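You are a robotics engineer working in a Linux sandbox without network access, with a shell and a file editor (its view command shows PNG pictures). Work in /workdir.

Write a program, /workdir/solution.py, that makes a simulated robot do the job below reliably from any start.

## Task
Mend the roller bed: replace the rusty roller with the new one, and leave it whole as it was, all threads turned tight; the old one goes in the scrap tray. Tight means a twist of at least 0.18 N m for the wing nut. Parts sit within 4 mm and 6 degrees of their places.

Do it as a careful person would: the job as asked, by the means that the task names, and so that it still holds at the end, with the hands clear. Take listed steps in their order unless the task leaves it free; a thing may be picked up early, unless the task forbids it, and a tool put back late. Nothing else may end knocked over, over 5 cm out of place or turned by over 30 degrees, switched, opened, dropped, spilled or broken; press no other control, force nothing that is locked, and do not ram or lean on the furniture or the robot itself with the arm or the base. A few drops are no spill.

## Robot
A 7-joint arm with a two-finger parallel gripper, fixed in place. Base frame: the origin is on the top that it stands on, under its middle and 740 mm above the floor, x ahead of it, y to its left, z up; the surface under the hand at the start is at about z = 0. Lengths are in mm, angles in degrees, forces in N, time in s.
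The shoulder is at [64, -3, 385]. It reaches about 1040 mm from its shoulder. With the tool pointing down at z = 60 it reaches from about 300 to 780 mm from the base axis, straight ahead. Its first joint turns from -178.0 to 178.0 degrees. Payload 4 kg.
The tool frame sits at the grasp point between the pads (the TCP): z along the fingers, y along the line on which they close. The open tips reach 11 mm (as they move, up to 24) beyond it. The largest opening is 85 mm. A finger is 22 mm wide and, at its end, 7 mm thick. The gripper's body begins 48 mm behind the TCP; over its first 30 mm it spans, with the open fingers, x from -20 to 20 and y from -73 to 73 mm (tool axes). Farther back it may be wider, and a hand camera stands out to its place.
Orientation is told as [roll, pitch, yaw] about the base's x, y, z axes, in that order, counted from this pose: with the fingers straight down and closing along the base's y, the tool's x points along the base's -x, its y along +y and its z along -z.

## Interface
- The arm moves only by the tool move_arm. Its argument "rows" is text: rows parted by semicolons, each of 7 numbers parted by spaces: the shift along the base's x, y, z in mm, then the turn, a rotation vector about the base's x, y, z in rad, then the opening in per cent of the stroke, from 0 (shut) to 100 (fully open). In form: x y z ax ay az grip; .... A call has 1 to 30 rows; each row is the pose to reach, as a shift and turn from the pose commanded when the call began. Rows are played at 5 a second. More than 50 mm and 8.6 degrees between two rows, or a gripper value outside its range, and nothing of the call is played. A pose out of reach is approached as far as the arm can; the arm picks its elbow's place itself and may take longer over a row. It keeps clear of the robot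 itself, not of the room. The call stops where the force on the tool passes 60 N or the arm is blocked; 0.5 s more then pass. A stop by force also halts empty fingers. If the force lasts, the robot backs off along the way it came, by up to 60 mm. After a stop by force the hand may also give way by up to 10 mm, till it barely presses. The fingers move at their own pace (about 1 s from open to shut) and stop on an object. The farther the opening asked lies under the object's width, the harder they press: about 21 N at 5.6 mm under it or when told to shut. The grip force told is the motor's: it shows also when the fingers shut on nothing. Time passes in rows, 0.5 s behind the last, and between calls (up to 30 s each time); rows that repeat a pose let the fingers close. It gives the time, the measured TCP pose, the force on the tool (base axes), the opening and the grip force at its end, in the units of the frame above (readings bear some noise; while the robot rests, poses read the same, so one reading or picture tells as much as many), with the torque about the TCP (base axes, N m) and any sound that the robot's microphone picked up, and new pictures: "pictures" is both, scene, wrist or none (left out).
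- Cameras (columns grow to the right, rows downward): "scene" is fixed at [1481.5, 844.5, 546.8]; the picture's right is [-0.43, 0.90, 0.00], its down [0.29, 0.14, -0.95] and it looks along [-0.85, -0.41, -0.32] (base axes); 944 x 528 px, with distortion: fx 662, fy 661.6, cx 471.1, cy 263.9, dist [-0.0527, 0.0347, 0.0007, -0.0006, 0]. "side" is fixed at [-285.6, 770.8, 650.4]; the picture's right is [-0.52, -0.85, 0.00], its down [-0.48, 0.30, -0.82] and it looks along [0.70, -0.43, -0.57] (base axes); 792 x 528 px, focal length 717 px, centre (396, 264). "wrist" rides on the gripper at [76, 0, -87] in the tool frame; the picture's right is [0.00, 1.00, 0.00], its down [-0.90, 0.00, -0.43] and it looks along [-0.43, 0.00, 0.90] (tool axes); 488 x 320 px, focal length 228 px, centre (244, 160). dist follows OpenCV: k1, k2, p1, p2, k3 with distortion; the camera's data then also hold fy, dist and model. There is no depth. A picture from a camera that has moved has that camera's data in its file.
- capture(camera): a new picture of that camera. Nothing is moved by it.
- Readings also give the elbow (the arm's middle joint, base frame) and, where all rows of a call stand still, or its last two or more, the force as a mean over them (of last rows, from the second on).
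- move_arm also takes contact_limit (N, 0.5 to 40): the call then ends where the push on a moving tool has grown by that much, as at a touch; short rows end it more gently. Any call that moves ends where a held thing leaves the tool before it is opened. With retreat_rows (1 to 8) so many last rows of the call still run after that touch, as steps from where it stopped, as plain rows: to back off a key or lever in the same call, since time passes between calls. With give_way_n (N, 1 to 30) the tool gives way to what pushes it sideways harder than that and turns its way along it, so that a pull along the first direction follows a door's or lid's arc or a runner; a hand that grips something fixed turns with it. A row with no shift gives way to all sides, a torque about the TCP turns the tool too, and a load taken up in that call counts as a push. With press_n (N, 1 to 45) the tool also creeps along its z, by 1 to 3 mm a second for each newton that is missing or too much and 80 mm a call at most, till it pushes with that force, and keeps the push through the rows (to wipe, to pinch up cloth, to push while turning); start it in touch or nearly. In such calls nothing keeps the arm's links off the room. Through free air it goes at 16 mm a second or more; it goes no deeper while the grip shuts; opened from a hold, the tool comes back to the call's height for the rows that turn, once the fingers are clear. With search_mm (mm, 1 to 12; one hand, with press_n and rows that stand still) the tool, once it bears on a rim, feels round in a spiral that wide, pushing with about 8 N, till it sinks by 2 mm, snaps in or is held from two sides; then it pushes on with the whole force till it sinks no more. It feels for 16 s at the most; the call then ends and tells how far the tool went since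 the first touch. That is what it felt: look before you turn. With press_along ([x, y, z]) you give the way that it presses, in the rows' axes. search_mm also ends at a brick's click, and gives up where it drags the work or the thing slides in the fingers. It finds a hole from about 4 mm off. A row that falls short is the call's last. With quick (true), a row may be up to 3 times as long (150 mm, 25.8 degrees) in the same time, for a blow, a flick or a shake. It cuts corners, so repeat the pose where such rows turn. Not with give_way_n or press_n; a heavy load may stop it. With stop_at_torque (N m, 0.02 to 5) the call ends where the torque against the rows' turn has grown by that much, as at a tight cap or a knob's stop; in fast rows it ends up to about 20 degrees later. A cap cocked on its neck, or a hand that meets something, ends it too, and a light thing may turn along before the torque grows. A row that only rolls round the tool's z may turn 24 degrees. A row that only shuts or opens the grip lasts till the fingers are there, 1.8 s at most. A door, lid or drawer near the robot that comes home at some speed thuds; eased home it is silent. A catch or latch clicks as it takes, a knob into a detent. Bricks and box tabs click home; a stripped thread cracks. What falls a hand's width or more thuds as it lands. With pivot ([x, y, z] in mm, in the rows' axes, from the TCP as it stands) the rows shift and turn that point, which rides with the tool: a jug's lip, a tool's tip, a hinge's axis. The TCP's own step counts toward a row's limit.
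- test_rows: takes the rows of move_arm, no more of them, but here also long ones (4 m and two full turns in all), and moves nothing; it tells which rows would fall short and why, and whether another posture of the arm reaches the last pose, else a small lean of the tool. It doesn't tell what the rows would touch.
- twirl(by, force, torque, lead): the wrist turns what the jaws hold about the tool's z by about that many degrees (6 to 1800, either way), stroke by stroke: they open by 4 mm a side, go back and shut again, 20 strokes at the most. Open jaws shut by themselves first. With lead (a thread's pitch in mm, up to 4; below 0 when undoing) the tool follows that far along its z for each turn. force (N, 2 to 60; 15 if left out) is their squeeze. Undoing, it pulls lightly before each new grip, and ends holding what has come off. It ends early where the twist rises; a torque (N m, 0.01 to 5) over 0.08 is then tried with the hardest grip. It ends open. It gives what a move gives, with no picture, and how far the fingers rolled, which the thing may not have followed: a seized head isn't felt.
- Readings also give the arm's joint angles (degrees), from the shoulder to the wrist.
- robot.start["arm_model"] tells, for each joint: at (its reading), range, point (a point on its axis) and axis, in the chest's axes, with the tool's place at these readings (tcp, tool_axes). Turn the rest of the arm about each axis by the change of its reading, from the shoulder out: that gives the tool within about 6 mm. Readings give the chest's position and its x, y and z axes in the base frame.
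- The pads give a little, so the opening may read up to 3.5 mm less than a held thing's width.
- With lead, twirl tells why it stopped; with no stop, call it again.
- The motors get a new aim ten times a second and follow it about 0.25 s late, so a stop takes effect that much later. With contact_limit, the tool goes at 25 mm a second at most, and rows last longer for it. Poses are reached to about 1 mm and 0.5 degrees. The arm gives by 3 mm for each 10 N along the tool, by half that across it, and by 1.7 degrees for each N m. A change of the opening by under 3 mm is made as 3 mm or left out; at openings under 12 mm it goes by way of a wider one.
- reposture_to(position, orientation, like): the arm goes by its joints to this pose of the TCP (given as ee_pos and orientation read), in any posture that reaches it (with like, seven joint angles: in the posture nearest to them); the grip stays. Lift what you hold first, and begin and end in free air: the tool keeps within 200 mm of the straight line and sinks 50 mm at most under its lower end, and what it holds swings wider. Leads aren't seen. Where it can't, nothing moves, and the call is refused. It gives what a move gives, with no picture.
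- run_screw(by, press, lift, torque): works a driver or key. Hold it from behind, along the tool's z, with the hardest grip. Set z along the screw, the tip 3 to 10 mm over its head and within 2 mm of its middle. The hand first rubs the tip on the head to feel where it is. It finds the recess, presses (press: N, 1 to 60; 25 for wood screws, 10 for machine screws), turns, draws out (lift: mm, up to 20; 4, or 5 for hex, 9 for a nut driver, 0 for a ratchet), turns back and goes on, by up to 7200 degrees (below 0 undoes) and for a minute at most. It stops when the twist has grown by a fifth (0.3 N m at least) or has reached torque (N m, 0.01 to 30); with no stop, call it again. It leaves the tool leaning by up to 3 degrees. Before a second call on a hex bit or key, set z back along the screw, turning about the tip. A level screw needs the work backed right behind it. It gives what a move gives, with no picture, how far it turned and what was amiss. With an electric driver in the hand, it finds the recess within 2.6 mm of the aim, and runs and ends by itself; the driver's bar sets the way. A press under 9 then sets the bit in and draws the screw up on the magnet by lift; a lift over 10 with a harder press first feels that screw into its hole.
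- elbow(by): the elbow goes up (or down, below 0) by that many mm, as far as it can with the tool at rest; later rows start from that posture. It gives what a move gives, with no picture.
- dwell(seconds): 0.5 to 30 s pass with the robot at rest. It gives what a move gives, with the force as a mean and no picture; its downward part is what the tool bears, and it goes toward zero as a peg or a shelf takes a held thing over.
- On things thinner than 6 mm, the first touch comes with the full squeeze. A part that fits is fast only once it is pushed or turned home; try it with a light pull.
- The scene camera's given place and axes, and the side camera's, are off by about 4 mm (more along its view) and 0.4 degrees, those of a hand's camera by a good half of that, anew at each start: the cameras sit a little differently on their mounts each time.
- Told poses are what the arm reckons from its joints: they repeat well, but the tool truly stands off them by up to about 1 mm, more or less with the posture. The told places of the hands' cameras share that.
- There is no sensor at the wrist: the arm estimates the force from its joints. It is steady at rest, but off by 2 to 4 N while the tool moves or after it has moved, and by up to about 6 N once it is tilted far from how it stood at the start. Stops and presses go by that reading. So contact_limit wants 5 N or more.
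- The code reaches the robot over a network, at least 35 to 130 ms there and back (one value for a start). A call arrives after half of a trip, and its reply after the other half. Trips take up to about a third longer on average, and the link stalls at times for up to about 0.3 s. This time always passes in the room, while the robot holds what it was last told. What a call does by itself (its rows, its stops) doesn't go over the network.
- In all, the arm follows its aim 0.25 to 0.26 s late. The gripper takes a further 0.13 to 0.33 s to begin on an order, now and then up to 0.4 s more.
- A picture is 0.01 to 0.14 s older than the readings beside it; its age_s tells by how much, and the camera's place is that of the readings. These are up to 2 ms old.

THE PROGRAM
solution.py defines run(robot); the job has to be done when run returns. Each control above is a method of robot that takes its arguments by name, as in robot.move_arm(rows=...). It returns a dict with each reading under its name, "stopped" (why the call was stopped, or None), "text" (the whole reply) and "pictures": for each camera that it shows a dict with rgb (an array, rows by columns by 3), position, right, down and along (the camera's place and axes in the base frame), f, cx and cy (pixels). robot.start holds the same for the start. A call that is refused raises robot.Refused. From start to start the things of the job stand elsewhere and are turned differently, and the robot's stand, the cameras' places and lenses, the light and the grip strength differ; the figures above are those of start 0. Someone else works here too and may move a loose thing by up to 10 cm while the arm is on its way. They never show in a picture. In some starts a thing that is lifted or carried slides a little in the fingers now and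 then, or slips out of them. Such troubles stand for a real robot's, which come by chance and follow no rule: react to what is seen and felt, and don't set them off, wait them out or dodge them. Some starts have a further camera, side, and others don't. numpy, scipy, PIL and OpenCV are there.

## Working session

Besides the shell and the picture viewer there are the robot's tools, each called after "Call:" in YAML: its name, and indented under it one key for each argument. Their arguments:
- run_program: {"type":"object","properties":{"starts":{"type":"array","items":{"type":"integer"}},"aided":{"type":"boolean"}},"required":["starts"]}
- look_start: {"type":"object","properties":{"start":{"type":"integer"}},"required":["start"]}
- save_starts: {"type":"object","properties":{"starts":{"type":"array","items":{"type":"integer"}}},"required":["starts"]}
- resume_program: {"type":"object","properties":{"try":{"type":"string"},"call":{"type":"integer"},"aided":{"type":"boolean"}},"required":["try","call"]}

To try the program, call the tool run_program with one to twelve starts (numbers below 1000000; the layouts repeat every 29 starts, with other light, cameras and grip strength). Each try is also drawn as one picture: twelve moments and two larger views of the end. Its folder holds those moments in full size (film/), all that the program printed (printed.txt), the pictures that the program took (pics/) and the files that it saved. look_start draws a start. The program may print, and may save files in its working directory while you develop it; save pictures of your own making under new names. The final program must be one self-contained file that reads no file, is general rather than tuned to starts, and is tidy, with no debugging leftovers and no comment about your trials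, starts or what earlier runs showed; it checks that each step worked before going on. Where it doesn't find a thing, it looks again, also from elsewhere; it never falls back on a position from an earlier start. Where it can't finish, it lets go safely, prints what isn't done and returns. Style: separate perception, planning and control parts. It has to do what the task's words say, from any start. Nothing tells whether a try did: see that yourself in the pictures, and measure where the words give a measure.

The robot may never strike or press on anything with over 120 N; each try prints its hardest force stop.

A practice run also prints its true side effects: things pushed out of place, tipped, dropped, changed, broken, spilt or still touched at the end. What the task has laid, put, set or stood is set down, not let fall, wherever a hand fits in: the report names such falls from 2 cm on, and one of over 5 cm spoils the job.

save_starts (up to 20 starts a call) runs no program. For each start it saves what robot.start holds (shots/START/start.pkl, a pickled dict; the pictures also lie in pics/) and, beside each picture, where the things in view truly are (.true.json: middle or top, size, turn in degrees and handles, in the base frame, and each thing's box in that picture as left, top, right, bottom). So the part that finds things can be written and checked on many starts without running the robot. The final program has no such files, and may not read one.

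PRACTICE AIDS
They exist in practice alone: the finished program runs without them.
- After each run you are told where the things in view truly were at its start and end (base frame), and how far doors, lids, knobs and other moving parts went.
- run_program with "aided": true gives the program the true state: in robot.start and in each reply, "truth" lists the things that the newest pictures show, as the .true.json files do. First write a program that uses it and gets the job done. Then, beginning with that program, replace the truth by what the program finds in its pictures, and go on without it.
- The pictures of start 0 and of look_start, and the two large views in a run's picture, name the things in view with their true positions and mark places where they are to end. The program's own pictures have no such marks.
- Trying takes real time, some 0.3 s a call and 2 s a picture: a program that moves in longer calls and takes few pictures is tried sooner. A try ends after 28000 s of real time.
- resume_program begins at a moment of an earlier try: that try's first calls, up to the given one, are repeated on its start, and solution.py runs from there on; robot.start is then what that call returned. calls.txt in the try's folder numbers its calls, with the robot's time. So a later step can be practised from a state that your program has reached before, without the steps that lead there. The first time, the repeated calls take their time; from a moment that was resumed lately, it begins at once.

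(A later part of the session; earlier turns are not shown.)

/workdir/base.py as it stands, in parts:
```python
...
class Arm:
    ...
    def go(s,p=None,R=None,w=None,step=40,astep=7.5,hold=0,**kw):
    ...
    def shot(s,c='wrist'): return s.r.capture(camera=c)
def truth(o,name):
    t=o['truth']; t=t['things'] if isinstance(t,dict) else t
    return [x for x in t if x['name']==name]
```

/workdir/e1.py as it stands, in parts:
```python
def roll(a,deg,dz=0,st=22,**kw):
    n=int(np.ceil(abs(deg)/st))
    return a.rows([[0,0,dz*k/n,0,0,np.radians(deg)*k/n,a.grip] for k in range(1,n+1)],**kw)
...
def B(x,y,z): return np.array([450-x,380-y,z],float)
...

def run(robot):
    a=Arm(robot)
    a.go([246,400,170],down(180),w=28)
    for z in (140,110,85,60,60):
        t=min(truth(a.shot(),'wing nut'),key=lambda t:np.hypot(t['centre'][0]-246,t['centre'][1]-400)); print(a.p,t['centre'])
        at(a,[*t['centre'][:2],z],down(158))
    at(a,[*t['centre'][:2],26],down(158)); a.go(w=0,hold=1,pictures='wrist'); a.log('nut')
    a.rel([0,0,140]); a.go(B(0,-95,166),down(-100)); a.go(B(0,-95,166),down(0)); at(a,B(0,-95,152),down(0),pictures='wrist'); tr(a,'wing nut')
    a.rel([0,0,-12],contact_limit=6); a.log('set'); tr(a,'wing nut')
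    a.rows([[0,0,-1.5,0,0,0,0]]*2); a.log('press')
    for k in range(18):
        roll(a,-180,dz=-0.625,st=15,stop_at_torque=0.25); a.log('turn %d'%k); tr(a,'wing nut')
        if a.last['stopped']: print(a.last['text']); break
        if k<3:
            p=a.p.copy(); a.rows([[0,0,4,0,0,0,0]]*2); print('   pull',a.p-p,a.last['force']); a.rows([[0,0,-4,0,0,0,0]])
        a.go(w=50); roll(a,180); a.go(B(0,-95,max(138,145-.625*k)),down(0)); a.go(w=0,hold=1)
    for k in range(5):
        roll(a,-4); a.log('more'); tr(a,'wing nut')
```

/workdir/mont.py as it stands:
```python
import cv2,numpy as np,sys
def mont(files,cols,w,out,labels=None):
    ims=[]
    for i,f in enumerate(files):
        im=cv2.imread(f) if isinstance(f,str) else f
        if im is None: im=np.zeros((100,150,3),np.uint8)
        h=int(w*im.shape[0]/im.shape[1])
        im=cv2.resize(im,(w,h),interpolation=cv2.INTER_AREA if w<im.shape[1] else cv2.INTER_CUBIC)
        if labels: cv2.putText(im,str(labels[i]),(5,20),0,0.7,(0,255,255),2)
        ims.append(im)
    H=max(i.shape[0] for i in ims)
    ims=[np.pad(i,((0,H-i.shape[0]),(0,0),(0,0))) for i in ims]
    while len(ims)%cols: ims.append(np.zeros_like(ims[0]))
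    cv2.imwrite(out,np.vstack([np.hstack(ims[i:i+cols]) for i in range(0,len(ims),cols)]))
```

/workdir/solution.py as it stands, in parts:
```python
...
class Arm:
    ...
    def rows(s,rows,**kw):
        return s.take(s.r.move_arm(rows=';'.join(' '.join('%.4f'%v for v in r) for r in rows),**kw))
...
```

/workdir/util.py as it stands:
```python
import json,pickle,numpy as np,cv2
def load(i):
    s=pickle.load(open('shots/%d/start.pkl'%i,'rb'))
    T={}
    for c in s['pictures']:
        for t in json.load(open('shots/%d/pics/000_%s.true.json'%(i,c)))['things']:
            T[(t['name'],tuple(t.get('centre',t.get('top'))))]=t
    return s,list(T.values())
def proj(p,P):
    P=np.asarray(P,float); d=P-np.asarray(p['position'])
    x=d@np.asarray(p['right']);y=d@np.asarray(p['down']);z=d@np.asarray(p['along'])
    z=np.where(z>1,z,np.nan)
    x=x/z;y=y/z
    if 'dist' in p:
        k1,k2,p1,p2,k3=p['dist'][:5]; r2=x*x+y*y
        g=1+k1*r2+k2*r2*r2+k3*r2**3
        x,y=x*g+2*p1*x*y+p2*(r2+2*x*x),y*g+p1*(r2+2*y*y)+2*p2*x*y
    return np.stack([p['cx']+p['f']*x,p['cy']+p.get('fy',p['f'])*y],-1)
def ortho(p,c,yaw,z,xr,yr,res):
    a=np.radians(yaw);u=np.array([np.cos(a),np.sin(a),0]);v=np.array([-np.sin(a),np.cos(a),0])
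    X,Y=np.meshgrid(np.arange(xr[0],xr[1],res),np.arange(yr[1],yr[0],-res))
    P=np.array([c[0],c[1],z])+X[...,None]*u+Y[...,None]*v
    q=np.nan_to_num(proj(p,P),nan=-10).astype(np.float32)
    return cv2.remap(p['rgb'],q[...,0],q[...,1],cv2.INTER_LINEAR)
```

```bash
cd /workdir
python3 - <<'E'
s=open('e1.py').read()
s=s[:s.index('def run')]+'''
def run(robot):
    a=Arm(robot); a.grip=0
    def lg(tag):
        o=a.last; t=truth(a.shot(),'wing nut')[0]
        print(tag,'yaw',o['orientation'][2],'z',o['ee_pos'][2],'Tz',o['wrist_torque'][2],'Fz',o['force'][2],'w',o['gripper_width'],o['grip_force'],'nut',t['centre'][2],t['yaw'],o['stopped'],[l for l in o['text'].split('\\n') if 'sound' in l or 'hear' in l])
    a.go(w=50); roll(a,180); a.go(B(0,-95,138)); a.go(w=0,hold=1); lg('regrip')
    for k in range(26):
        roll(a,-10,st=5); lg(k)
'''
open('e1.py','w').write(s)
E
cat base.py e1.py > solution.py
```

```text
(no output)
```

Call:
resume_program:
  try: "010_start0"
  call: 380
  aided: true

```text
start 0: the program ran to its end; ended at 660 s after 57 calls; force stops 0; side effects: bed nut1 is still touched; picture: runs/011_start0/film.png
truly, at the start (base frame, mm): roller middle [546.0, 380.0, 47.0], turned 180.0 degrees; roller middle [482.0, 380.0, 47.0], turned 180.0 degrees; new roller middle [683.0, 360.0, 27.0], turned 180.0 degrees; roller middle [354.0, 380.0, 47.0], turned 180.0 degrees; side guide middle [450.0, 475.0, 68.0], turned -180.0 degrees; side guide middle [450.0, 285.0, 68.0], turned -180.0 degrees; gauge bridge middle [450.0, 380.0, 97.0], turned -180.0 degrees; wing nut middle [450.0, 475.0, 123.0], turned -180.0 degrees; wing nut middle [450.0, 285.0, 123.0], turned -180.0 degrees; rusty roller middle [418.0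, 380.0, 47.0], turned 180.0 degrees; bed scrap top [128.0, 301.0, 4.0], turned -178.0 degrees; scrap tray middle [128.0, 301.0, 20.0], turned -178.0 degrees; leaflet middle [530.0, 53.0, 133.0], turned -178.0 degrees
truly, at the end (base frame, mm): roller middle [546.0, 380.0, 47.0], turned 180.0 degrees; roller middle [482.0, 380.0, 47.0], turned 180.0 degrees; new roller middle [418.0, 380.0, 47.0], turned 180.0 degrees; roller middle [354.0, 380.0, 47.0], turned 180.0 degrees; side guide middle [450.0, 474.0, 68.0], turned -180.0 degrees; side guide middle [451.0, 286.0, 68.0], turned 180.0 degrees; gauge bridge middle [450.0, 381.0, 97.0], turned 180.0 degrees; wing nut middle [450.0, 475.0, 124.0], turned 142.0 degrees; wing nut middle [245.0, 320.0, 11.0], turned 157.0 degrees; rusty roller middle [130.0, 301.0, 23.0], turned -178.0 degrees; bed scrap top [128.0, 301.0, 4.0], turned -178.0 degrees; scrap tray middle [128.0, 301.0, 20.0], turned -178.0 degrees; leaflet middle [530.0, 53.0, 133.0], turned -178.0 degrees
regrip yaw 64.3 z 138.3 Tz 0.07 Fz -1.1 w 15.7 21.3 nut 124.0 43.0 None []
0 yaw 54.4 z 138.2 Tz 0.13 Fz -0.1 w 15.7 20.9 nut 124.0 32.0 None []
1 yaw 44.1 z 138.2 Tz -0.01 Fz 0.2 w 15.7 20.7 nut 124.0 22.0 None []
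2 yaw 34.3 z 138.2 Tz 0.16 Fz -0.3 w 15.7 21.5 nut 124.0 13.0 None []
3 yaw 24.3 z 138.1 Tz 0.1 Fz 0.0 w 15.7 21.0 nut 124.0 2.0 None []
4 yaw 14.2 z 138.1 Tz -0.09 Fz -0.2 w 15.7 21.1 nut 124.0 -8.0 None []
5 yaw 4.4 z 138.1 Tz 0.12 Fz -0.7 w 15.7 20.2 nut 124.0 -17.0 None []
6 yaw -5.9 z 138.0 Tz 0.1 Fz -1.4 w 15.7 20.4 nut 124.0 -28.0 None []
7 yaw -15.8 z 138.0 Tz 0.06 Fz -1.9 w 15.7 21.4 nut 124.0 -38.0 None []
8 yaw -25.8 z 138.0 Tz 0.09 Fz -1.7 w 15.7 21.1 nut 124.0 -48.0 None []
9 yaw -35.7 z 138.0 Tz 0.0 Fz -1.9 w 15.7 20.7 nut 124.0 -57.0 None []
10 yaw -45.6 z 138.0 Tz 0.03 Fz -1.6 w 15.7 21.0 nut 124.0 -67.0 None []
11 yaw -55.8 z 138.0 Tz 0.08 Fz -1.7 w 15.7 20.7 nut 124.0 -77.0 None []
12 yaw -65.6 z 137.9 Tz 0.09 Fz -0.8 w 15.7 21.1 nut 124.0 -87.0 None []
13 yaw -75.9 z 137.9 Tz -0.03 Fz -0.7 w 15.7 20.4 nut 124.0 -98.0 None []
14 yaw -85.8 z 137.9 Tz 0.05 Fz -1.9 w 15.7 20.5 nut 124.0 -107.0 None []
15 yaw -95.9 z 137.9 Tz 0.15 Fz -1.6 w 15.7 20.5 nut 124.0 -117.0 None []
16 yaw -105.6 z 137.8 Tz 0.05 Fz -2.0 w 15.7 20.3 nut 124.0 -127.0 None []
17 yaw -115.5 z 137.8 Tz 0.1 Fz -1.7 w 15.7 20.4 nut 124.0 -137.0 None []
18 yaw -125.7 z 137.8 Tz 0.04 Fz -2.2 w 15.7 21.2 nut 124.0 -147.0 None []
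19 yaw -135.6 z 138.0 Tz 0.01 Fz -1.9 w 15.7 21.0 nut 124.0 -157.0 None []
20 yaw -145.6 z 138.0 Tz -0.03 Fz -1.3 w 15.7 20.8 nut 124.0 -167.0 None []
21 yaw -155.7 z 138.0 Tz 0.14 Fz -1.6 w 15.7 20.7 nut 124.0 -177.0 None []
22 yaw -165.6 z 138.0 Tz 0.0 Fz -1.5 w 15.7 20.4 nut 124.0 173.0 None []
23 yaw -175.8 z 138.0 Tz 0.06 Fz -2.4 w 15.7 20.9 nut 124.0 162.0 None []
24 yaw 174.0 z 137.9 Tz 0.13 Fz -0.7 w 15.7 20.5 nut 124.0 152.0 None []
25 yaw 164.0 z 137.9 Tz 0.09 Fz -1.0 w 15.7 20.4 nut 124.0 142.0 None []
```

```bash
cd /workdir; sed -n '378,390p' runs/011_start0/calls.txt | tr '\n' ';'; echo; sed -n '350,372p' runs/010_start0/calls.txt | tr '\n' ';'; ls runs/011_start0/pics | head -5; python3 -c "
from mont import *
import glob
f=sorted(glob.glob('runs/010_start0/pics/*wrist.png'))[-1:]+sorted(glob.glob('runs/011_start0/pics/*wrist.png'))[:2]
print(f)
mont([cv2.imread(x)[150:320,160:330] for x in f],3,400,'v/a.png')"
```

```text
378 623.5 s capture;379 624.2 s move_arm;380 624.3 s capture;381 625.7 s move_arm;382 628.7 s move_arm;383 629.5 s move_arm;384 631.3 s move_arm;385 631.4 s capture;386 632.4 s move_arm;387 632.5 s capture;388 633.5 s move_arm;389 633.6 s capture;390 634.6 s move_arm;
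350 585.4 s move_arm;351 589.5 s move_arm;352 589.6 s capture;353 591.0 s move_arm;354 594.1 s move_arm;355 594.9 s move_arm;356 596.7 s move_arm;357 599.9 s move_arm;358 600.0 s capture;359 601.4 s move_arm;360 605.3 s move_arm;361 606.1 s move_arm;362 607.7 s move_arm;363 610.9 s move_arm;364 611.0 s capture;365 612.6 s move_arm;366 615.6 s move_arm;367 616.4 s move_arm;368 618.2 s move_arm;369 621.8 s move_arm;370 621.9 s capture;371 622.7 s move_arm;372 622.8 s capture;433_wrist.json
433_wrist.png
438_wrist.json
438_wrist.png
440_wrist.json
['runs/010_start0/pics/432_wrist.png', 'runs/011_start0/pics/433_wrist.png', 'runs/011_start0/pics/438_wrist.png']
```

View /workdir/v/a.png

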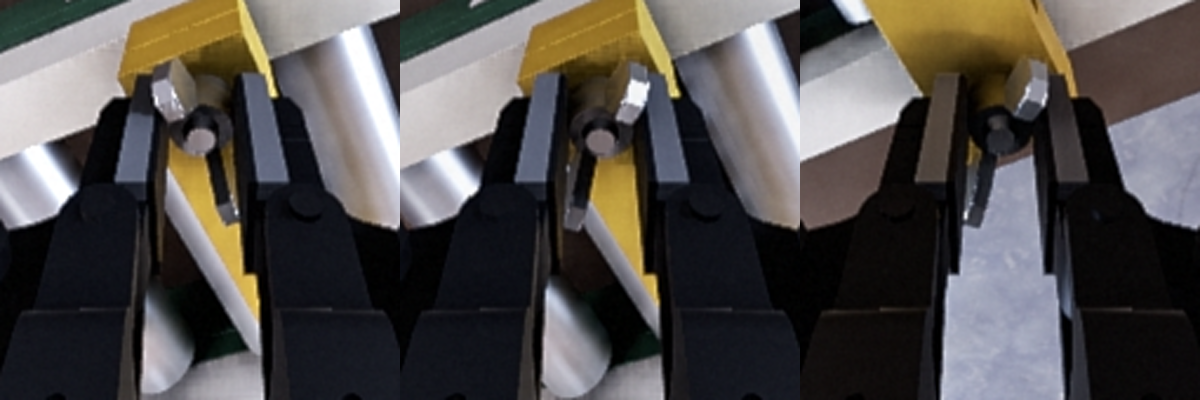

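```bash
cd /workdir; python3 - <<'E'
s=open('e1.py').read()
s=s[:s.index("    a.go(w=50); roll(a,180)")]+'''
    hi=0
    for j in range(4):
        a.go(w=50); roll(a,180); a.go(B(0,-95,138)); a.go(w=0,hold=1); lg('regrip')
        for k in range(18):
            roll(a,-10,st=5)
            if a.last['wrist_torque'][2]>0.17 or k%6==5 or hi: lg(k)
            if a.last['wrist_torque'][2]>0.25 or hi: hi+=1
            if hi>9: return
'''
open('e1.py','w').write(s)
E
cat base.py e1.py > solution.py
```

```text
(no output)
```

Call:
resume_program:
  try: "011_start0"
  call: 425
  aided: true

```text
start 0: the program ran to its end; ended at 718 s after 68 calls; force stops 0; side effects: bed nut1 is still touched; picture: runs/012_start0/film.png
truly, at the start (base frame, mm): roller middle [546.0, 380.0, 47.0], turned 180.0 degrees; roller middle [482.0, 380.0, 47.0], turned 180.0 degrees; new roller middle [683.0, 360.0, 27.0], turned 180.0 degrees; roller middle [354.0, 380.0, 47.0], turned 180.0 degrees; side guide middle [450.0, 475.0, 68.0], turned -180.0 degrees; side guide middle [450.0, 285.0, 68.0], turned -180.0 degrees; gauge bridge middle [450.0, 380.0, 97.0], turned -180.0 degrees; wing nut middle [450.0, 475.0, 123.0], turned -180.0 degrees; wing nut middle [450.0, 285.0, 123.0], turned -180.0 degrees; rusty roller middle [418.0, 380.0, 47.0], turned 180.0 degrees; bed scrap top [128.0, 301.0, 4.0], turned -178.0 degrees; scrap tray middle [128.0, 301.0, 20.0], turned -178.0 degrees; leaflet middle [530.0, 53.0, 133.0], turned -178.0 degrees
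truly, at the end (base frame, mm): roller middle [546.0, 380.0, 47.0], turned 180.0 degrees; roller middle [482.0, 380.0, 47.0], turned 180.0 degrees; new roller middle [418.0, 380.0, 47.0], turned 180.0 degrees; roller middle [354.0, 380.0, 47.0], turned 180.0 degrees; side guide middle [450.0, 474.0, 68.0], turned 180.0 degrees; side guide middle [451.0, 286.0, 68.0], turned 180.0 degrees; gauge bridge middle [450.0, 381.0, 97.0], turned 180.0 degrees; wing nut middle [450.0, 475.0, 123.0], turned -96.0 degrees; wing nut middle [245.0, 320.0, 11.0], turned 157.0 degrees; rusty roller middle [130.0, 301.0, 23.0], turned -178.0 degrees; bed scrap top [128.0, 301.0, 4.0], turned -178.0 degrees; scrap tray middle [128.0, 301.0, 20.0], turned -178.0 degrees; leaflet middle [530.0, 53.0, 133.0], turned -178.0 degrees
regrip yaw 44.2 z 137.9 Tz 0.26 Fz -0.1 w 15.7 20.6 nut 124.0 -157.0 None []
5 yaw -15.6 z 137.6 Tz 0.11 Fz -3.1 w 15.7 20.6 nut 124.0 143.0 None []
11 yaw -75.6 z 137.4 Tz 0.02 Fz -0.3 w 15.7 21.1 nut 123.0 83.0 None []
12 yaw -85.9 z 137.4 Tz 0.25 Fz -2.1 w 15.7 20.7 nut 123.0 73.0 None []
17 yaw -135.6 z 137.6 Tz -0.06 Fz -3.6 w 15.7 20.9 nut 123.0 23.0 None []
regrip yaw 44.2 z 138.6 Tz 0.14 Fz -2.1 w 15.7 20.6 nut 123.0 23.0 None []
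4 yaw -5.3 z 138.4 Tz 0.25 Fz -1.2 w 16.0 20.9 nut 123.0 -24.0 None []
5 yaw -15.6 z 138.4 Tz 0.12 Fz -1.6 w 16.7 20.6 nut 123.0 -24.0 None []
9 yaw -55.2 z 138.2 Tz 0.26 Fz -1.7 w 16.0 20.8 nut 123.0 -28.0 None []
10 yaw -65.1 z 138.2 Tz 0.53 Fz -1.2 w 16.4 21.0 nut 123.0 -37.0 None []
11 yaw -74.6 z 138.2 Tz 0.5 Fz -0.7 w 16.7 21.2 nut 123.0 -45.0 None []
12 yaw -84.3 z 138.2 Tz 0.77 Fz -0.7 w 17.3 20.1 nut 123.0 -54.0 None []
13 yaw -94.2 z 138.1 Tz 0.77 Fz -1.2 w 17.6 20.9 nut 123.0 -63.0 None []
14 yaw -104.5 z 137.8 Tz 0.78 Fz -1.0 w 20.3 20.4 nut 123.0 -68.0 None []
15 yaw -113.7 z 137.7 Tz 1.29 Fz -1.1 w 21.6 20.8 nut 123.0 -75.0 None []
16 yaw -123.2 z 137.7 Tz 1.34 Fz -1.1 w 23.6 20.9 nut 123.0 -82.0 None []
17 yaw -132.9 z 137.7 Tz 1.46 Fz 0.0 w 25.2 20.9 nut 123.0 -89.0 None []
regrip yaw 45.4 z 137.5 Tz 0.75 Fz -0.2 w 26.8 21.0 nut 123.0 -89.0 None []
0 yaw 37.4 z 137.5 Tz 1.92 Fz -1.6 w 27.2 20.8 nut 123.0 -96.0 None []
```

```bash
cd /workdir
mkdir -p src; cat > src/00_head.py <<'E'
"""Mend the roller bed: swap the rusty roller for the new one and rebuild the bed.

Perception finds the things in the pictures, planning chooses grips, parking places
and paths, control moves the arm, and the job strings the steps together.
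Lengths are in mm, angles in degrees, and everything is in the robot's base frame
unless it is said to be in a thing's own frame.
"""
import cv2
import numpy as np
from scipy import ndimage
from scipy.optimize import least_squares
from scipy.spatial.transform import Rotation

# ======================================================================================
# The things of the job. The bed's frame has x along the guides, its origin on the bench.
# ======================================================================================

RAIL_Y, RAIL_TOP = 95.0, 54.0
GUIDE_SIZE = np.array([300.0, 24.0, 28.0])
BRIDGE_SIZE = np.array([216.0, 32.0, 30.0])
GUIDE_TOP = RAIL_TOP + GUIDE_SIZE[2]
BRIDGE_TOP = GUIDE_TOP + BRIDGE_SIZE[2]
PIN_X, STUD_TOP, HOLE_RADIUS = 135.0, 127.0, 5.0
SLOTS_X, SLOT_Z = (-96.0, -32.0, 32.0, 96.0), 47.0
ROLLER_RADIUS, ROLLER_BODY, ROLLER_LENGTH = 19.0, 156.0, 200.0
NUT_SIZE = np.array([40.0, 17.0, 22.0])
HUB_TOP, PITCH = 12.0, 1.25
TRAY_SIZE, TRAY_FLOOR = np.array([260.0, 130.0, 40.0]), 4.0
LEAFLET_WIDTH, LEAFLET_RUN, LEAFLET_TOP, LEAFLET_DEPTH = 420.0, 139.0, 265.0, 193.0


# ======================================================================================
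# Geometry
# ======================================================================================

def turn(axis, degrees):
    """Rotation matrix about an axis ('x', 'y', 'z' or a unit vector)."""
    if isinstance(axis, str):
        axis = np.eye(3)["xyz".index(axis)]
    return Rotation.from_rotvec(np.radians(degrees) * np.asarray(axis)).as_matrix()


def wrap(degrees, period=360.0):
    return (degrees + period / 2) % period - period / 2


def unit(vector):
    return vector / np.linalg.norm(vector, axis=-1, keepdims=True)


def grid(xs, ys, zs):
    """All combinations of the given coordinates, as rows."""
    return np.stack(np.meshgrid(xs, ys, zs, indexing="ij"), -1).reshape(-1, 3).astype(float)


class Pose:
    """A frame: its origin p and its axes, the columns of R."""

    def __init__(self, p=(0, 0, 0), R=None):
        self.p = np.array(p, float)
        self.R = np.eye(3) if R is None else np.array(R, float)

    @staticmethod
    def flat(x, y, yaw, z=0.0):
        return Pose((x, y, z), turn("z", yaw))

    @property
    def yaw(self):
        return float(np.degrees(np.arctan2(self.R[1, 0], self.R[0, 0])))

    def __call__(self, points):
        return np.asarray(points, float) @ self.R.T + self.p

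    def __matmul__(self, other):
        return Pose(self(other.p), self.R @ other.R)

    def inverse(self):
        return Pose(-self.R.T @ self.p, self.R.T)

    def local(self, points):
        return (np.asarray(points, float) - self.p) @ self.R

    def shifted(self, shift):
        return Pose(self.p + shift, self.R)

    def raised(self, height):
        return self.shifted((0, 0, height))

    def at_height(self, z):
        return self.raised(z - self.p[2])

    def nudged(self, change):
        """This frame moved in its own axes by three shifts and three turns."""
        return self @ Pose(change[:3], Rotation.from_rotvec(np.radians(change[3:])).as_matrix())

    def gap(self, other):
        """Distance and angle to another frame."""
        angle = Rotation.from_matrix(other.R @ self.R.T).magnitude()
        return float(np.linalg.norm(other.p - self.p)), float(np.degrees(angle))


TOOL_DOWN = np.diag([-1.0, 1.0, -1.0])


def tool_pose(reading):
    R = Rotation.from_euler("xyz", reading["orientation"], degrees=True).as_matrix()
    return Pose(reading["ee_pos"], R @ TOOL_DOWN)

E
cat > src/10_view.py <<'E'

# ======================================================================================
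# Perception: pictures and colours
# ======================================================================================

def ramp(value, low, high):
    return np.clip((value - low) / (high - low), 0.0, 1.0)


def band(value, low, high, soft):
    return ramp(value, low - soft, low) * ramp(value, high + soft, high)


class View:
    """A picture with its camera. `mount` corrects the told place of the camera."""

    def __init__(self, picture, mount=np.zeros(6), tool=None):
        self.picture, self.tool = picture, tool
        self.rgb = np.asarray(picture["rgb"], np.float32) / 255
        axes = np.column_stack([picture[k] for k in ("right", "down", "along")])
        self.told = Pose(picture["position"], Rotation.from_matrix(axes).as_matrix())
        self.camera = self.told.nudged(mount)
        self.focal = np.array([picture["f"], picture.get("fy", picture["f"])])
        self.centre = np.array([picture["cx"], picture["cy"]]) - 0.5
        self.dist = np.array(picture["dist"], float)[:5] if "dist" in picture else None
        self.clear = np.ones(self.rgb.shape[:2], np.float32)
        self._colours = {}

    def project(self, points):
        """Pixels of points; those behind the camera land far outside the picture."""
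        q = self.camera.local(points)
        depth = np.where(q[..., 2:] > 1, q[..., 2:], np.nan)
        x, y = np.moveaxis(q[..., :2] / depth, -1, 0)
        if self.dist is not None:
            k1, k2, p1, p2, k3 = self.dist
            r2 = x * x + y * y
            gain = 1 + r2 * (k1 + r2 * (k2 + r2 * k3))
            x, y = (x * gain + 2 * p1 * x * y + p2 * (r2 + 2 * x * x),
                    y * gain + p1 * (r2 + 2 * y * y) + 2 * p2 * x * y)
        pixels = np.stack([x, y], -1) * self.focal + self.centre
        return np.clip(np.nan_to_num(pixels, nan=-1e4), -1e4, 1e4)

    def on_plane(self, pixels, z):
        """Where the rays of pixels meet a level plane."""
        xy = (np.asarray(pixels, float).reshape(-1, 2) - self.centre) / self.focal
        if self.dist is not None:
            xy = cv2.undistortPoints(xy[:, None], np.eye(3), self.dist)[:, 0]
        rays = np.column_stack([xy, np.ones(len(xy))]) @ self.camera.R.T
        return self.camera.p + rays * (z - self.camera.p[2]) / np.minimum(rays[:, 2:], -1e-3)

    @staticmethod
    def read(image, pixels):
        """Values of an image at pixels; zero outside it."""
        flat = pixels.reshape(-1, 2).astype(np.float32)
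        padded = np.pad(flat, ((0, -len(flat) % 1024), (0, 0))).reshape(-1, 1024, 2)
        values = cv2.remap(image, padded, None, cv2.INTER_LINEAR)
        return values.reshape((-1,) + image.shape[2:])[:len(flat)].reshape(pixels.shape[:-1] + image.shape[2:])

    def sample(self, image, points):
        return self.read(image, self.project(points))

    def sees(self, points):
        return self.sample(self.clear, points) > 0.99

    def colour(self, name):
        """How well each pixel has a named colour, from 0 to 1."""
        if not self._colours:
            hue, sat, val = cv2.split(cv2.cvtColor(cv2.GaussianBlur(self.rgb, (0, 0), 0.7), cv2.COLOR_RGB2HSV))
            hue = wrap(hue)
            self._colours = {
                "yellow": band(hue, 36, 58, 6) * ramp(sat, 0.3, 0.45) * ramp(val, 0.2, 0.35),
                "red": band(hue, -15, 7, 4) * ramp(sat, 0.5, 0.6) * ramp(val, 0.08, 0.15),
                "rust": band(hue, 8, 28, 5) * ramp(sat, 0.45, 0.58) * ramp(val, 0.1, 0.18),
                "green": band(hue % 360, 120, 185, 15) * ramp(sat, 0.2, 0.35) * ramp(val, 0.04, 0.1),
                "white": ramp(sat, 0.25, 0.15) * ramp(val, 0.45, 0.65),
            }
        return (self._colours[name] * self.clear).astype(np.float32)


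def colour_share(views, name, points):
    """For sets of points (last but one axis), the mean of a colour in the view that shows most of it."""
    return np.max([v.sample(v.colour(name), points).mean(-1) for v in views], 0)


def placed(poses, points):
    """Points of a thing's frame for each of many level poses (rows of x, y, yaw)."""
    c, s = np.cos(np.radians(poses[:, 2:])), np.sin(np.radians(poses[:, 2:]))
    x, y, z = points.T
    return np.stack([poses[:, :1] + c * x - s * y, poses[:, 1:2] + s * x + c * y, z + 0 * c], -1)


def climb(score, start, steps, rounds=4):
    """Improve a level pose (x, y, yaw) by ever finer searches around it."""
    best, steps = np.array(start, float), np.array(steps, float)
    around = grid(*[np.arange(-2, 3)] * 3)
    for _ in range(rounds):
        poses = best + around * steps
        values = score(poses) - 1e-6 * np.abs(around).sum(1)
        best, steps = poses[np.argmax(values)], steps / 2
    return best, float(values.max())


def blobs(mask, least):
    """Pixel lists (column, row) of the connected patches of a mask, largest first."""
    count, labels, stats, _ = cv2.connectedComponentsWithStats(mask.astype(np.uint8))
    order = sorted(range(1, count), key=lambda i: -stats[i, cv2.CC_STAT_AREA])
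    return [np.argwhere(labels == i)[:, ::-1] for i in order if stats[i, cv2.CC_STAT_AREA] >= least]

E
cat > src/12_bed.py <<'E'

# ======================================================================================
# Perception: the bed
# ======================================================================================

def find_bed(views):
    """Rough pose of the whole bed from its yellow bridge, white guides and green rails."""
    bridge = grid([-9, 9], np.linspace(-80, 80, 9), [BRIDGE_TOP - 4])
    beside = grid([-45, 45], np.linspace(-60, 60, 4), [BRIDGE_TOP + 12])
    along = np.r_[np.linspace(-142, -40, 5), np.linspace(40, 142, 5)]
    guides = grid(along, [-RAIL_Y, RAIL_Y], [GUIDE_TOP - 3])
    outside = np.r_[grid(along, [-RAIL_Y - 30, RAIL_Y + 30], [GUIDE_TOP]),
                    grid([-170, 170], [-RAIL_Y, RAIL_Y], [GUIDE_TOP])]

    def score(view, poses):
        def share(name, points):
            return colour_share([view], name, placed(poses, points))
        return (share("yellow", bridge) + share("white", guides)
                - 0.3 * share("yellow", beside) - 0.5 * share("white", outside)) / 2

    found = []
    for view in views:
        for blob in blobs(view.colour("yellow") > 0.5, 60)[:4]:
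            x, y, _ = view.on_plane(blob, BRIDGE_TOP - 5).mean(0)
            if 200 < np.hypot(x, y) < 1000:
                offsets = np.arange(-48, 49, 12)
                poses = grid(x + offsets, y + offsets, np.arange(0, 180, 5))
                start = poses[np.argmax(score(view, poses))]
                found.append(climb(lambda p: score(view, p), start, (6, 6, 2.5)))
    best, quality = max(found, key=lambda f: f[1], default=(None, 0))
    return Pose.flat(*best) if quality > 0.6 else None

E
cat > t1.py <<'E'
import glob,time
exec(''.join(open(f).read() for f in sorted(glob.glob('src/[01]*.py'))).replace('return Pose.flat(*best) if quality > 0.6 else None','return Pose.flat(*best),quality,sorted([round(f[1],2) for f in found])'))
from util import load
for i in range(40):
    s,T=load(i); b=[t for t in T if t['name']=='gauge bridge'][0]
    out=[]
    for c in ('scene','side'):
        t=time.time(); p,q,f=find_bed([View(s['pictures'][c])])
        out.append('%5.0f %5.0f %5.1f %-26s'%(*(p.p[:2]-b['centre'][:2]),wrap(p.yaw-b['yaw'],180),f))
    print(i,*out,'%.2f'%(time.time()-t))
E
python3 t1.py
```

```text
0    19     8  -2.5 [0.43, 0.44, 0.84]           -10     7   1.9 [0.38, 0.43, 0.44, 0.82]   0.13
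1    29    16  -0.6 [0.36, 0.41, 0.66]             3     6   0.6 [0.41, 0.45, 0.48, 0.89]   0.11
2    -4    -6  -4.4 [0.39, 0.78]                   5     1   0.3 [0.32, 0.39, 0.41, 0.94]   0.10
3   -30     9   0.6 [0.39, 0.4, 0.43, 0.7]         8    -2   0.3 [0.37, 0.49, 0.96]         0.08
4   -42    11  -0.6 [0.39, 0.82]                  -8     0  -0.3 [0.37, 0.39, 0.4, 1.0]     0.11
5    24     3   0.3 [0.3, 0.38, 0.39, 0.8]         6    -7   0.9 [0.35, 0.94]               0.12
6    31    11  -1.2 [0.38, 0.39, 0.73]            -1     7   0.3 [0.34, 0.37, 0.46, 0.96]   0.24
7   -10    14   0.3 [0.41, 0.41, 0.42, 0.68]      -4     5  -1.9 [0.38, 0.43, 0.96]         0.09
8    28     7   0.6 [0.37, 0.43, 0.43, 0.69]      -0    -2  -0.3 [0.34, 0.44, 0.85]         0.06
9    20     2   1.6 [0.34, 0.76]                  -6     6   0.3 [0.33, 0.39, 0.43, 1.0]    0.06
10    -4     0   0.9 [0.3, 0.37, 0.39, 0.66]       -1     0   4.1 [0.35, 0.5, 1.0]           0.07
11    -9     8   0.6 [0.36, 0.36, 0.42, 0.71]      -2    -4   0.6 [0.36, 0.93]               0.05
12     4    10  -0.9 [0.42, 0.43, 0.74]             1    -6   0.9 [0.37, 0.4, 0.48, 0.92]    0.11
13   -21     5  -1.2 [0.38, 0.43, 0.82]            -5     0   1.2 [0.91]                     0.04
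14    12     1   0.6 [0.57]                         2     3   0.3 [0.34, 0.41, 0.44, 0.93]   0.09
15    30    17  -1.6 [0.42, 0.44, 0.79]            10     4   0.6 [0.39, 0.49, 0.94]         0.09
16    -7     6  -1.6 [0.36, 0.45, 0.45, 0.78]       5     1  -0.9 [0.32, 0.39, 0.41, 0.83]   0.08
17     7    20  -0.6 [0.4, 0.41, 0.45, 0.79]        1    -5   1.6 [0.38, 0.38, 0.42, 0.98]   0.11
18    -2     4  -1.6 [0.41, 0.43, 0.77]            -9     1  -0.6 [0.35, 0.41, 0.97]         0.10
19     4   -12  -0.3 [0.38, 0.42, 0.43, 0.68]       4    18   0.0 [0.41, 0.42, 0.44, 0.96]   0.11
20     5   -34   0.3 [0.38, 0.43, 0.82]             1    -5  -0.6 [0.35, 0.48, 0.94]         0.07
21    -3    14   0.0 [0.4, 0.4, 0.42, 0.84]       -10    -0  -0.6 [0.42, 0.47, 0.97]         0.09
22   -14    28   0.6 [0.35, 0.43, 0.79]            -3    -2   3.1 [0.35, 0.44, 0.94]         0.09
23   -13     7  -7.2 [0.42, 0.74]                   8   -15  -0.9 [0.35, 0.38, 0.47, 0.88]   0.11
24    -9    -7   0.6 [0.34, 0.35, 0.79]            13   -10  -0.6 [0.39, 0.42, 0.43, 0.79]   0.11
25    17     3   0.6 [0.43, 0.43, 0.87]             9    -5   0.6 [0.31, 0.4, 0.45, 1.0]     0.11
26     7     4   1.2 [0.4, 0.42, 0.68]             17     5   0.6 [0.35, 0.94]               0.07
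27   -15    -3  -0.3 [0.34, 0.37, 0.71]           -10    -3   0.3 [0.33, 0.36, 1.0]          0.10
28     0   -16  -2.8 [0.48, 0.5, 0.56, 0.75]       -4     5   1.2 [0.42, 0.42, 0.47, 0.89]   0.11
29    -3    -7   0.0 [0.38, 0.41, 0.42, 0.79]       3     2   0.3 [0.34, 0.48, 0.93]         0.08
30    35    -5   0.3 [0.36, 0.37, 0.47, 0.83]      -2    -3   0.0 [0.41, 0.44, 0.99]         0.08
31    -6    12   0.9 [0.4, 0.41, 0.45, 0.57]        2    -6   0.6 [0.34, 0.44, 0.94]         0.08
32    15    19  -0.3 [0.36, 0.74]                   7     1   0.6 [0.38, 0.42, 0.48, 0.95]   0.10
33   -23   -28 -20.9 [0.41, 0.43, 0.64]            -2    -6   0.6 [0.4, 0.49, 0.95]          0.08
34     4     4  -3.4 [0.37, 0.75]                   4    -0   0.0 [0.32, 0.41, 0.42, 1.0]    0.10
35    -4     7   0.0 [0.36, 0.41, 0.8]            -18     9  -1.2 [0.9]                      0.04
36    25    -6  -0.3 [0.4, 0.47, 0.82]              7    -3   0.0 [0.36, 0.43, 0.49, 0.98]   0.13
37   -14    19  -0.6 [0.38, 0.4, 0.51]             -4    -6   0.9 [0.36, 0.42, 0.52, 0.94]   0.13
38   -22    -5  -1.6 [0.41, 0.44, 0.84]             2    -7  -0.6 [0.38, 0.42, 0.5, 0.95]    0.11
39    29    -4  -2.2 [0.44, 0.76]                  -2    -3   4.4 [0.36, 0.52, 1.0]          0.08
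```

```bash
cd /workdir; python3 - <<'E'
s=open('src/12_bed.py').read()
s=s.replace('''    best, quality = max(found, key=lambda f: f[1], default=(None, 0))
    return Pose.flat(*best) if quality > 0.6 else None
''','''    found.sort(key=lambda f: -f[1])
    return [Pose.flat(*pose) for pose, quality in found if quality > 0.45]
''').replace('def find_bed(views):\n    """Rough pose of the whole bed from its yellow bridge, white guides and green rails."""','def spot_bed(views):\n    """Rough poses that the whole bed may have, the likeliest first, from its bridge and guides."""')
open('src/12_bed.py','w').write(s)
E
cat > src/20_arm.py <<'E'

# ======================================================================================
# Planning: what the arm can reach and what the hand needs room for
# ======================================================================================

SHOULDER, WRIST_TO_TCP = np.array([60.0, 0.0, 385.0]), 309.5
LEAST_REACH, MOST_REACH, MOST_WRIST_ANGLE = 258.0, 718.0, 140.0


def bearing(point):
    return float(np.degrees(np.arctan2(point[1] - SHOULDER[1], point[0] - SHOULDER[0])))


def hand_down(point, heading):
    """The tool pointing down, with its camera side toward `heading`."""
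    return Pose(point, turn("z", heading + 180) @ TOOL_DOWN)


def wrist_angle(tool):
    """About how far the last joint stands from the middle of its range."""
    return wrap(tool.yaw - bearing(tool.p))


def reach(tool):
    return float(np.linalg.norm(tool((0, 0, -WRIST_TO_TCP)) - SHOULDER))


def reachable(tool):
    return LEAST_REACH < reach(tool) < MOST_REACH and abs(wrist_angle(tool)) < MOST_WRIST_ANGLE


def line(start, end, step=30.0, angle_step=7.0):
    """Poses along a straight move that turns the wrist the way its range allows."""
    spin = wrist_angle(end) - wrist_angle(start) + wrap(bearing(end.p) - bearing(start.p))
    if abs(wrap(end.yaw - start.yaw)) < 20:
        spin = wrap(end.yaw - start.yaw)
    lean = Rotation.from_matrix(start.R.T @ turn("z", -spin) @ end.R).as_rotvec()
    count = int(max(1, np.ceil(np.linalg.norm(end.p - start.p) / step),
                    np.ceil((abs(spin) + np.degrees(np.linalg.norm(lean))) / angle_step)))
    return [Pose(start.p + (end.p - start.p) * t,
                 turn("z", spin * t) @ start.R @ Rotation.from_rotvec(lean * t).as_matrix())
            for t in np.arange(1, count + 1) / count]

E
cat > src/30_control.py <<'E'

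# ======================================================================================
# Control
# ======================================================================================

class Arm:
    """Moves the tool to poses in the base frame and keeps the latest readings."""

    STROKE, MOST_ROWS = 85.0, 30

    def __init__(self, robot):
        self.robot = robot
        self.note(robot.start)
        self.opening = min(self.width, self.STROKE)

    def note(self, reading):
        self.reading = reading
        self.pose = tool_pose(reading)
        self.width = reading["gripper_width"]
        self.stopped = reading["stopped"]

    def play(self, steps, **options):
        """One call: steps are (shift, rotation vector) from the pose last commanded. True if not stopped."""
        grip = float(np.clip(100 * self.opening / self.STROKE, 0, 100))
        rows = ";".join(" ".join(f"{v:.4f}" for v in (*shift, *spin, grip)) for shift, spin in steps)
        self.note(self.robot.move_arm(rows=rows, **options))
        return not self.stopped

    def follow(self, poses, **options):
        """Pass through closely spaced poses. True if not stopped."""
        poses, origin = list(poses), self.pose
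        while poses:
            steps = []
            while poses and len(steps) < self.MOST_ROWS and (not steps or origin.gap(poses[0])[1] < 170):
                last = poses.pop(0)
                steps.append((last.p - origin.p, Rotation.from_matrix(last.R @ origin.R.T).as_rotvec()))
            if not self.play(steps, **options):
                return False
            origin = last
        return True

    def go(self, target, step=30.0, **options):
        return self.follow(line(self.pose, target, step), **options)

    def picture(self, camera="wrist"):
        return self.robot.capture(camera=camera)["pictures"][camera]

E
cat > dev_survey.py <<'E'
import pickle
def run(robot):
    arm=Arm(robot); arm.opening=85
    bed=spot_bed([View(p) for p in robot.start['pictures'].values()])[0]
    data=[]
    def look(t,tag):
        ok=arm.go(t,45); o=robot.capture(camera='wrist')
        data.append(dict(tag=tag,pic=o['pictures']['wrist'],reading={k:v for k,v in arm.reading.items() if k not in('pictures',)},truth=o['truth']))
        print(tag,ok,np.round(t.gap(arm.pose),1),round(wrist_angle(t)),arm.reading['joint angles'],arm.reading['elbow'])
    hs=sorted([bed.yaw+90,bed.yaw-90],key=lambda h:abs(wrist_angle(hand_down(bed.p,h))-wrist_angle(arm.pose)))
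    mid=min([bed.yaw,bed.yaw+180],key=lambda h:abs(wrist_angle(hand_down(bed.p,h))))
    d=lambda h:turn('z',h)[:,0]
    look(hand_down(bed((0,0,370)),hs[0]),'high')
    look(hand_down(bed((0,0,370)),mid),'high')
    look(hand_down(bed((0,0,370)),hs[1]),'high')
    look(hand_down(bed((0,0,250))+20*d(hs[1]),hs[1]),'mid')
    look(hand_down(bed((0,0,250))+30*d(mid),mid),'mid')
    look(hand_down(bed((0,0,250))+20*d(hs[0]),hs[0]),'mid')
    look(hand_down(bed((0,95,170)),mid),'nut')
    look(hand_down(bed((0,-95,170)),mid),'nut')
    for i in range(4):
        t=hand_down(bed((0,-95,170)),mid); arm.go(t); print('fine',np.round(arm.pose.p-t.p,2),np.round(t.gap(arm.pose)[1],2))
    pickle.dump(dict(data=data,start=robot.start,bed=(bed.p,bed.yaw)),open('survey.pkl','wb'))
E
cat src/*.py dev_survey.py > solution.py
```

```text
(no output)
```

Call:
run_program:
  starts: [9,19]
  aided: true

```text
start 9: the program ran to its end; ended at 27 s after 20 calls; force stops 0; side effects: none; picture: runs/013_start9/film.png
truly, at the start (base frame, mm): roller middle [454.0, -80.0, 47.0], turned 0.0 degrees; roller middle [518.0, -80.0, 47.0], turned 0.0 degrees; new roller middle [477.0, 92.0, 19.0], turned -106.0 degrees; roller middle [646.0, -80.0, 47.0], turned 0.0 degrees; side guide middle [550.0, -175.0, 68.0], turned 0.0 degrees; side guide middle [550.0, 15.0, 68.0], turned 0.0 degrees; gauge bridge middle [550.0, -80.0, 97.0], turned 0.0 degrees; wing nut middle [550.0, -175.0, 123.0], turned 0.0 degrees; wing nut middle [550.0, 15.0, 123.0], turned 0.0 degrees; rusty roller middle [582.0, -80.0, 47.0], turned 0.0 degrees; bed scrap top [934.0, 35.0, 4.0], turned 18.0 degrees
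truly, at the end (base frame, mm): roller middle [454.0, -80.0, 47.0], turned 0.0 degrees; roller middle [518.0, -80.0, 47.0], turned 0.0 degrees; new roller middle [477.0, 92.0, 19.0], turned -106.0 degrees; roller middle [646.0, -80.0, 47.0], turned 0.0 degrees; side guide middle [550.0, -175.0, 68.0], turned 0.0 degrees; side guide middle [550.0, 15.0, 68.0], turned 0.0 degrees; gauge bridge middle [550.0, -80.0, 97.0], turned 0.0 degrees; wing nut middle [550.0, -175.0, 123.0], turned 0.0 degrees; wing nut middle [550.0, 15.0, 123.0], turned 0.0 degrees; rusty roller middle [582.0, -80.0, 47.0], turned 0.0 degrees; bed scrap top [934.0, 35.0, 4.0], turned 18.0 degrees
high True [1.2 0.4] -81 [-20.1, 27.9, -18.6, 78.1, 9.0, 75.5, -88.1] [240.9, -71.9, 757.8]
high True [1.1 0.5] 9 [-32.7, 31.7, -40.5, 77.9, 20.3, 77.6, -8.0] [239.0, -123.1, 745.1]
high True [0.4 0.3] 99 [-41.6, 39.5, -62.8, 77.7, 35.0, 83.2, 70.9] [250.9, -180.9, 713.1]
mid True [0.8 0.3] 97 [-38.5, 46.4, -57.5, 90.3, 41.6, 67.0, 62.7] [290.1, -193.9, 679.1]
mid True [1.1 0.5] 8 [-27.5, 41.3, -33.3, 83.8, 23.9, 62.2, -10.6] [300.9, -133.1, 703.0]
mid True [1.  0.4] -79 [-17.7, 34.2, -10.8, 90.2, 7.6, 56.3, -84.9] [282.9, -77.2, 734.2]
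nut True [0.6 0.5] -2 [-17.2, 44.8, -32.1, 95.8, 30.2, 48.7, -27.5] [338.9, -92.8, 686.2]
nut True [0.6 0.5] 19 [-38.8, 47.7, -33.1, 89.5, 30.5, 52.1, -5.0] [296.9, -198.0, 669.9]
fine [-0.49 -0.18  0.1 ] 0.13
fine [-0.09  0.82  0.3 ] 0.13
fine [-0.19 -0.78 -1.1 ] 0.13
fine [0.41 0.72 0.7 ] 0.64

start 19: the program ran to its end; ended at 27 s after 20 calls; force stops 0; side effects: none; picture: runs/013_start19/film.png
truly, at the start (base frame, mm): roller middle [259.0, 655.0, 47.0], turned -135.0 degrees; roller middle [214.0, 609.0, 47.0], turned -135.0 degrees; new roller middle [370.0, 737.0, 27.0], turned -135.0 degrees; roller middle [123.0, 519.0, 47.0], turned -135.0 degrees; side guide middle [124.0, 654.0, 68.0], turned -135.0 degrees; side guide middle [258.0, 520.0, 68.0], turned -135.0 degrees; gauge bridge middle [191.0, 587.0, 97.0], turned -135.0 degrees; wing nut middle [124.0, 654.0, 123.0], turned -135.0 degrees; wing nut middle [258.0, 520.0, 123.0], turned -135.0 degrees; rusty roller middle [168.0, 564.0, 47.0], turned -135.0 degrees; bed scrap top [28.0, 312.0, 4.0], turned -105.0 degrees; scrap tray middle [28.0, 312.0, 20.0], turned -105.0 degrees
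truly, at the end (base frame, mm): roller middle [259.0, 655.0, 47.0], turned -135.0 degrees; roller middle [214.0, 609.0, 47.0], turned -135.0 degrees; new roller middle [370.0, 737.0, 27.0], turned -135.0 degrees; roller middle [123.0, 519.0, 47.0], turned -135.0 degrees; side guide middle [124.0, 654.0, 68.0], turned -135.0 degrees; side guide middle [258.0, 520.0, 68.0], turned -135.0 degrees; gauge bridge middle [191.0, 587.0, 97.0], turned -135.0 degrees; wing nut middle [124.0, 654.0, 123.0], turned -135.0 degrees; wing nut middle [258.0, 520.0, 123.0], turned -135.0 degrees; rusty roller middle [168.0, 564.0, 47.0], turned -135.0 degrees; bed scrap top [28.0, 312.0, 4.0], turned -105.0 degrees; leaflet middle [471.0, 404.0, 133.0], turned -121.0 degrees; scrap tray middle [28.0, 312.0, 20.0], turned -105.0 degrees
high True [0.7 0.3] 58 [68.4, 48.8, -26.9, 41.8, 19.7, 92.4, 48.8] [181.1, 290.9, 664.2]
high True [1.2 0.2] -32 [74.0, 47.0, -9.8, 42.4, 7.1, 91.0, -35.4] [150.0, 294.1, 673.0]
high True [0.7 0.1] -122 [79.7, 46.4, 7.4, 42.8, -5.5, 91.1, -119.7] [120.0, 299.0, 674.9]
mid True [0.9 0.3] -121 [78.7, 48.1, 6.9, 61.6, -5.7, 70.6, -117.0] [127.0, 307.0, 665.0]
mid True [1.4 0.3] -31 [71.4, 54.4, -12.1, 49.8, 10.1, 76.6, -36.1] [173.9, 322.0, 631.0]
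mid True [0.7 0.5] 56 [67.0, 54.8, -30.3, 54.0, 24.7, 76.5, 43.4] [198.9, 312.1, 629.9]
nut True [1.  0.4] -39 [80.3, 64.3, -11.5, 43.1, 10.5, 73.5, -43.4] [128.9, 372.0, 569.0]
nut True [1.1 0.3] -24 [62.7, 49.6, -12.3, 76.4, 11.6, 55.0, -32.6] [211.1, 282.2, 657.9]
fine [-0.72  0.3  -1.2 ] 0.25
fine [ 0.48 -0.2   0.7 ] 0.33
fine [-0.12 -0.   -0.3 ] 0.32
fine [-0.12 -0.2  -0.3 ] 0.22
```

```bash
cd /workdir
sed -i 's/^        print(tag.*$//; /for i in range(4):/,+1d' dev_survey.py; cat src/*.py dev_survey.py > solution.py
```

```text
(no output)
```

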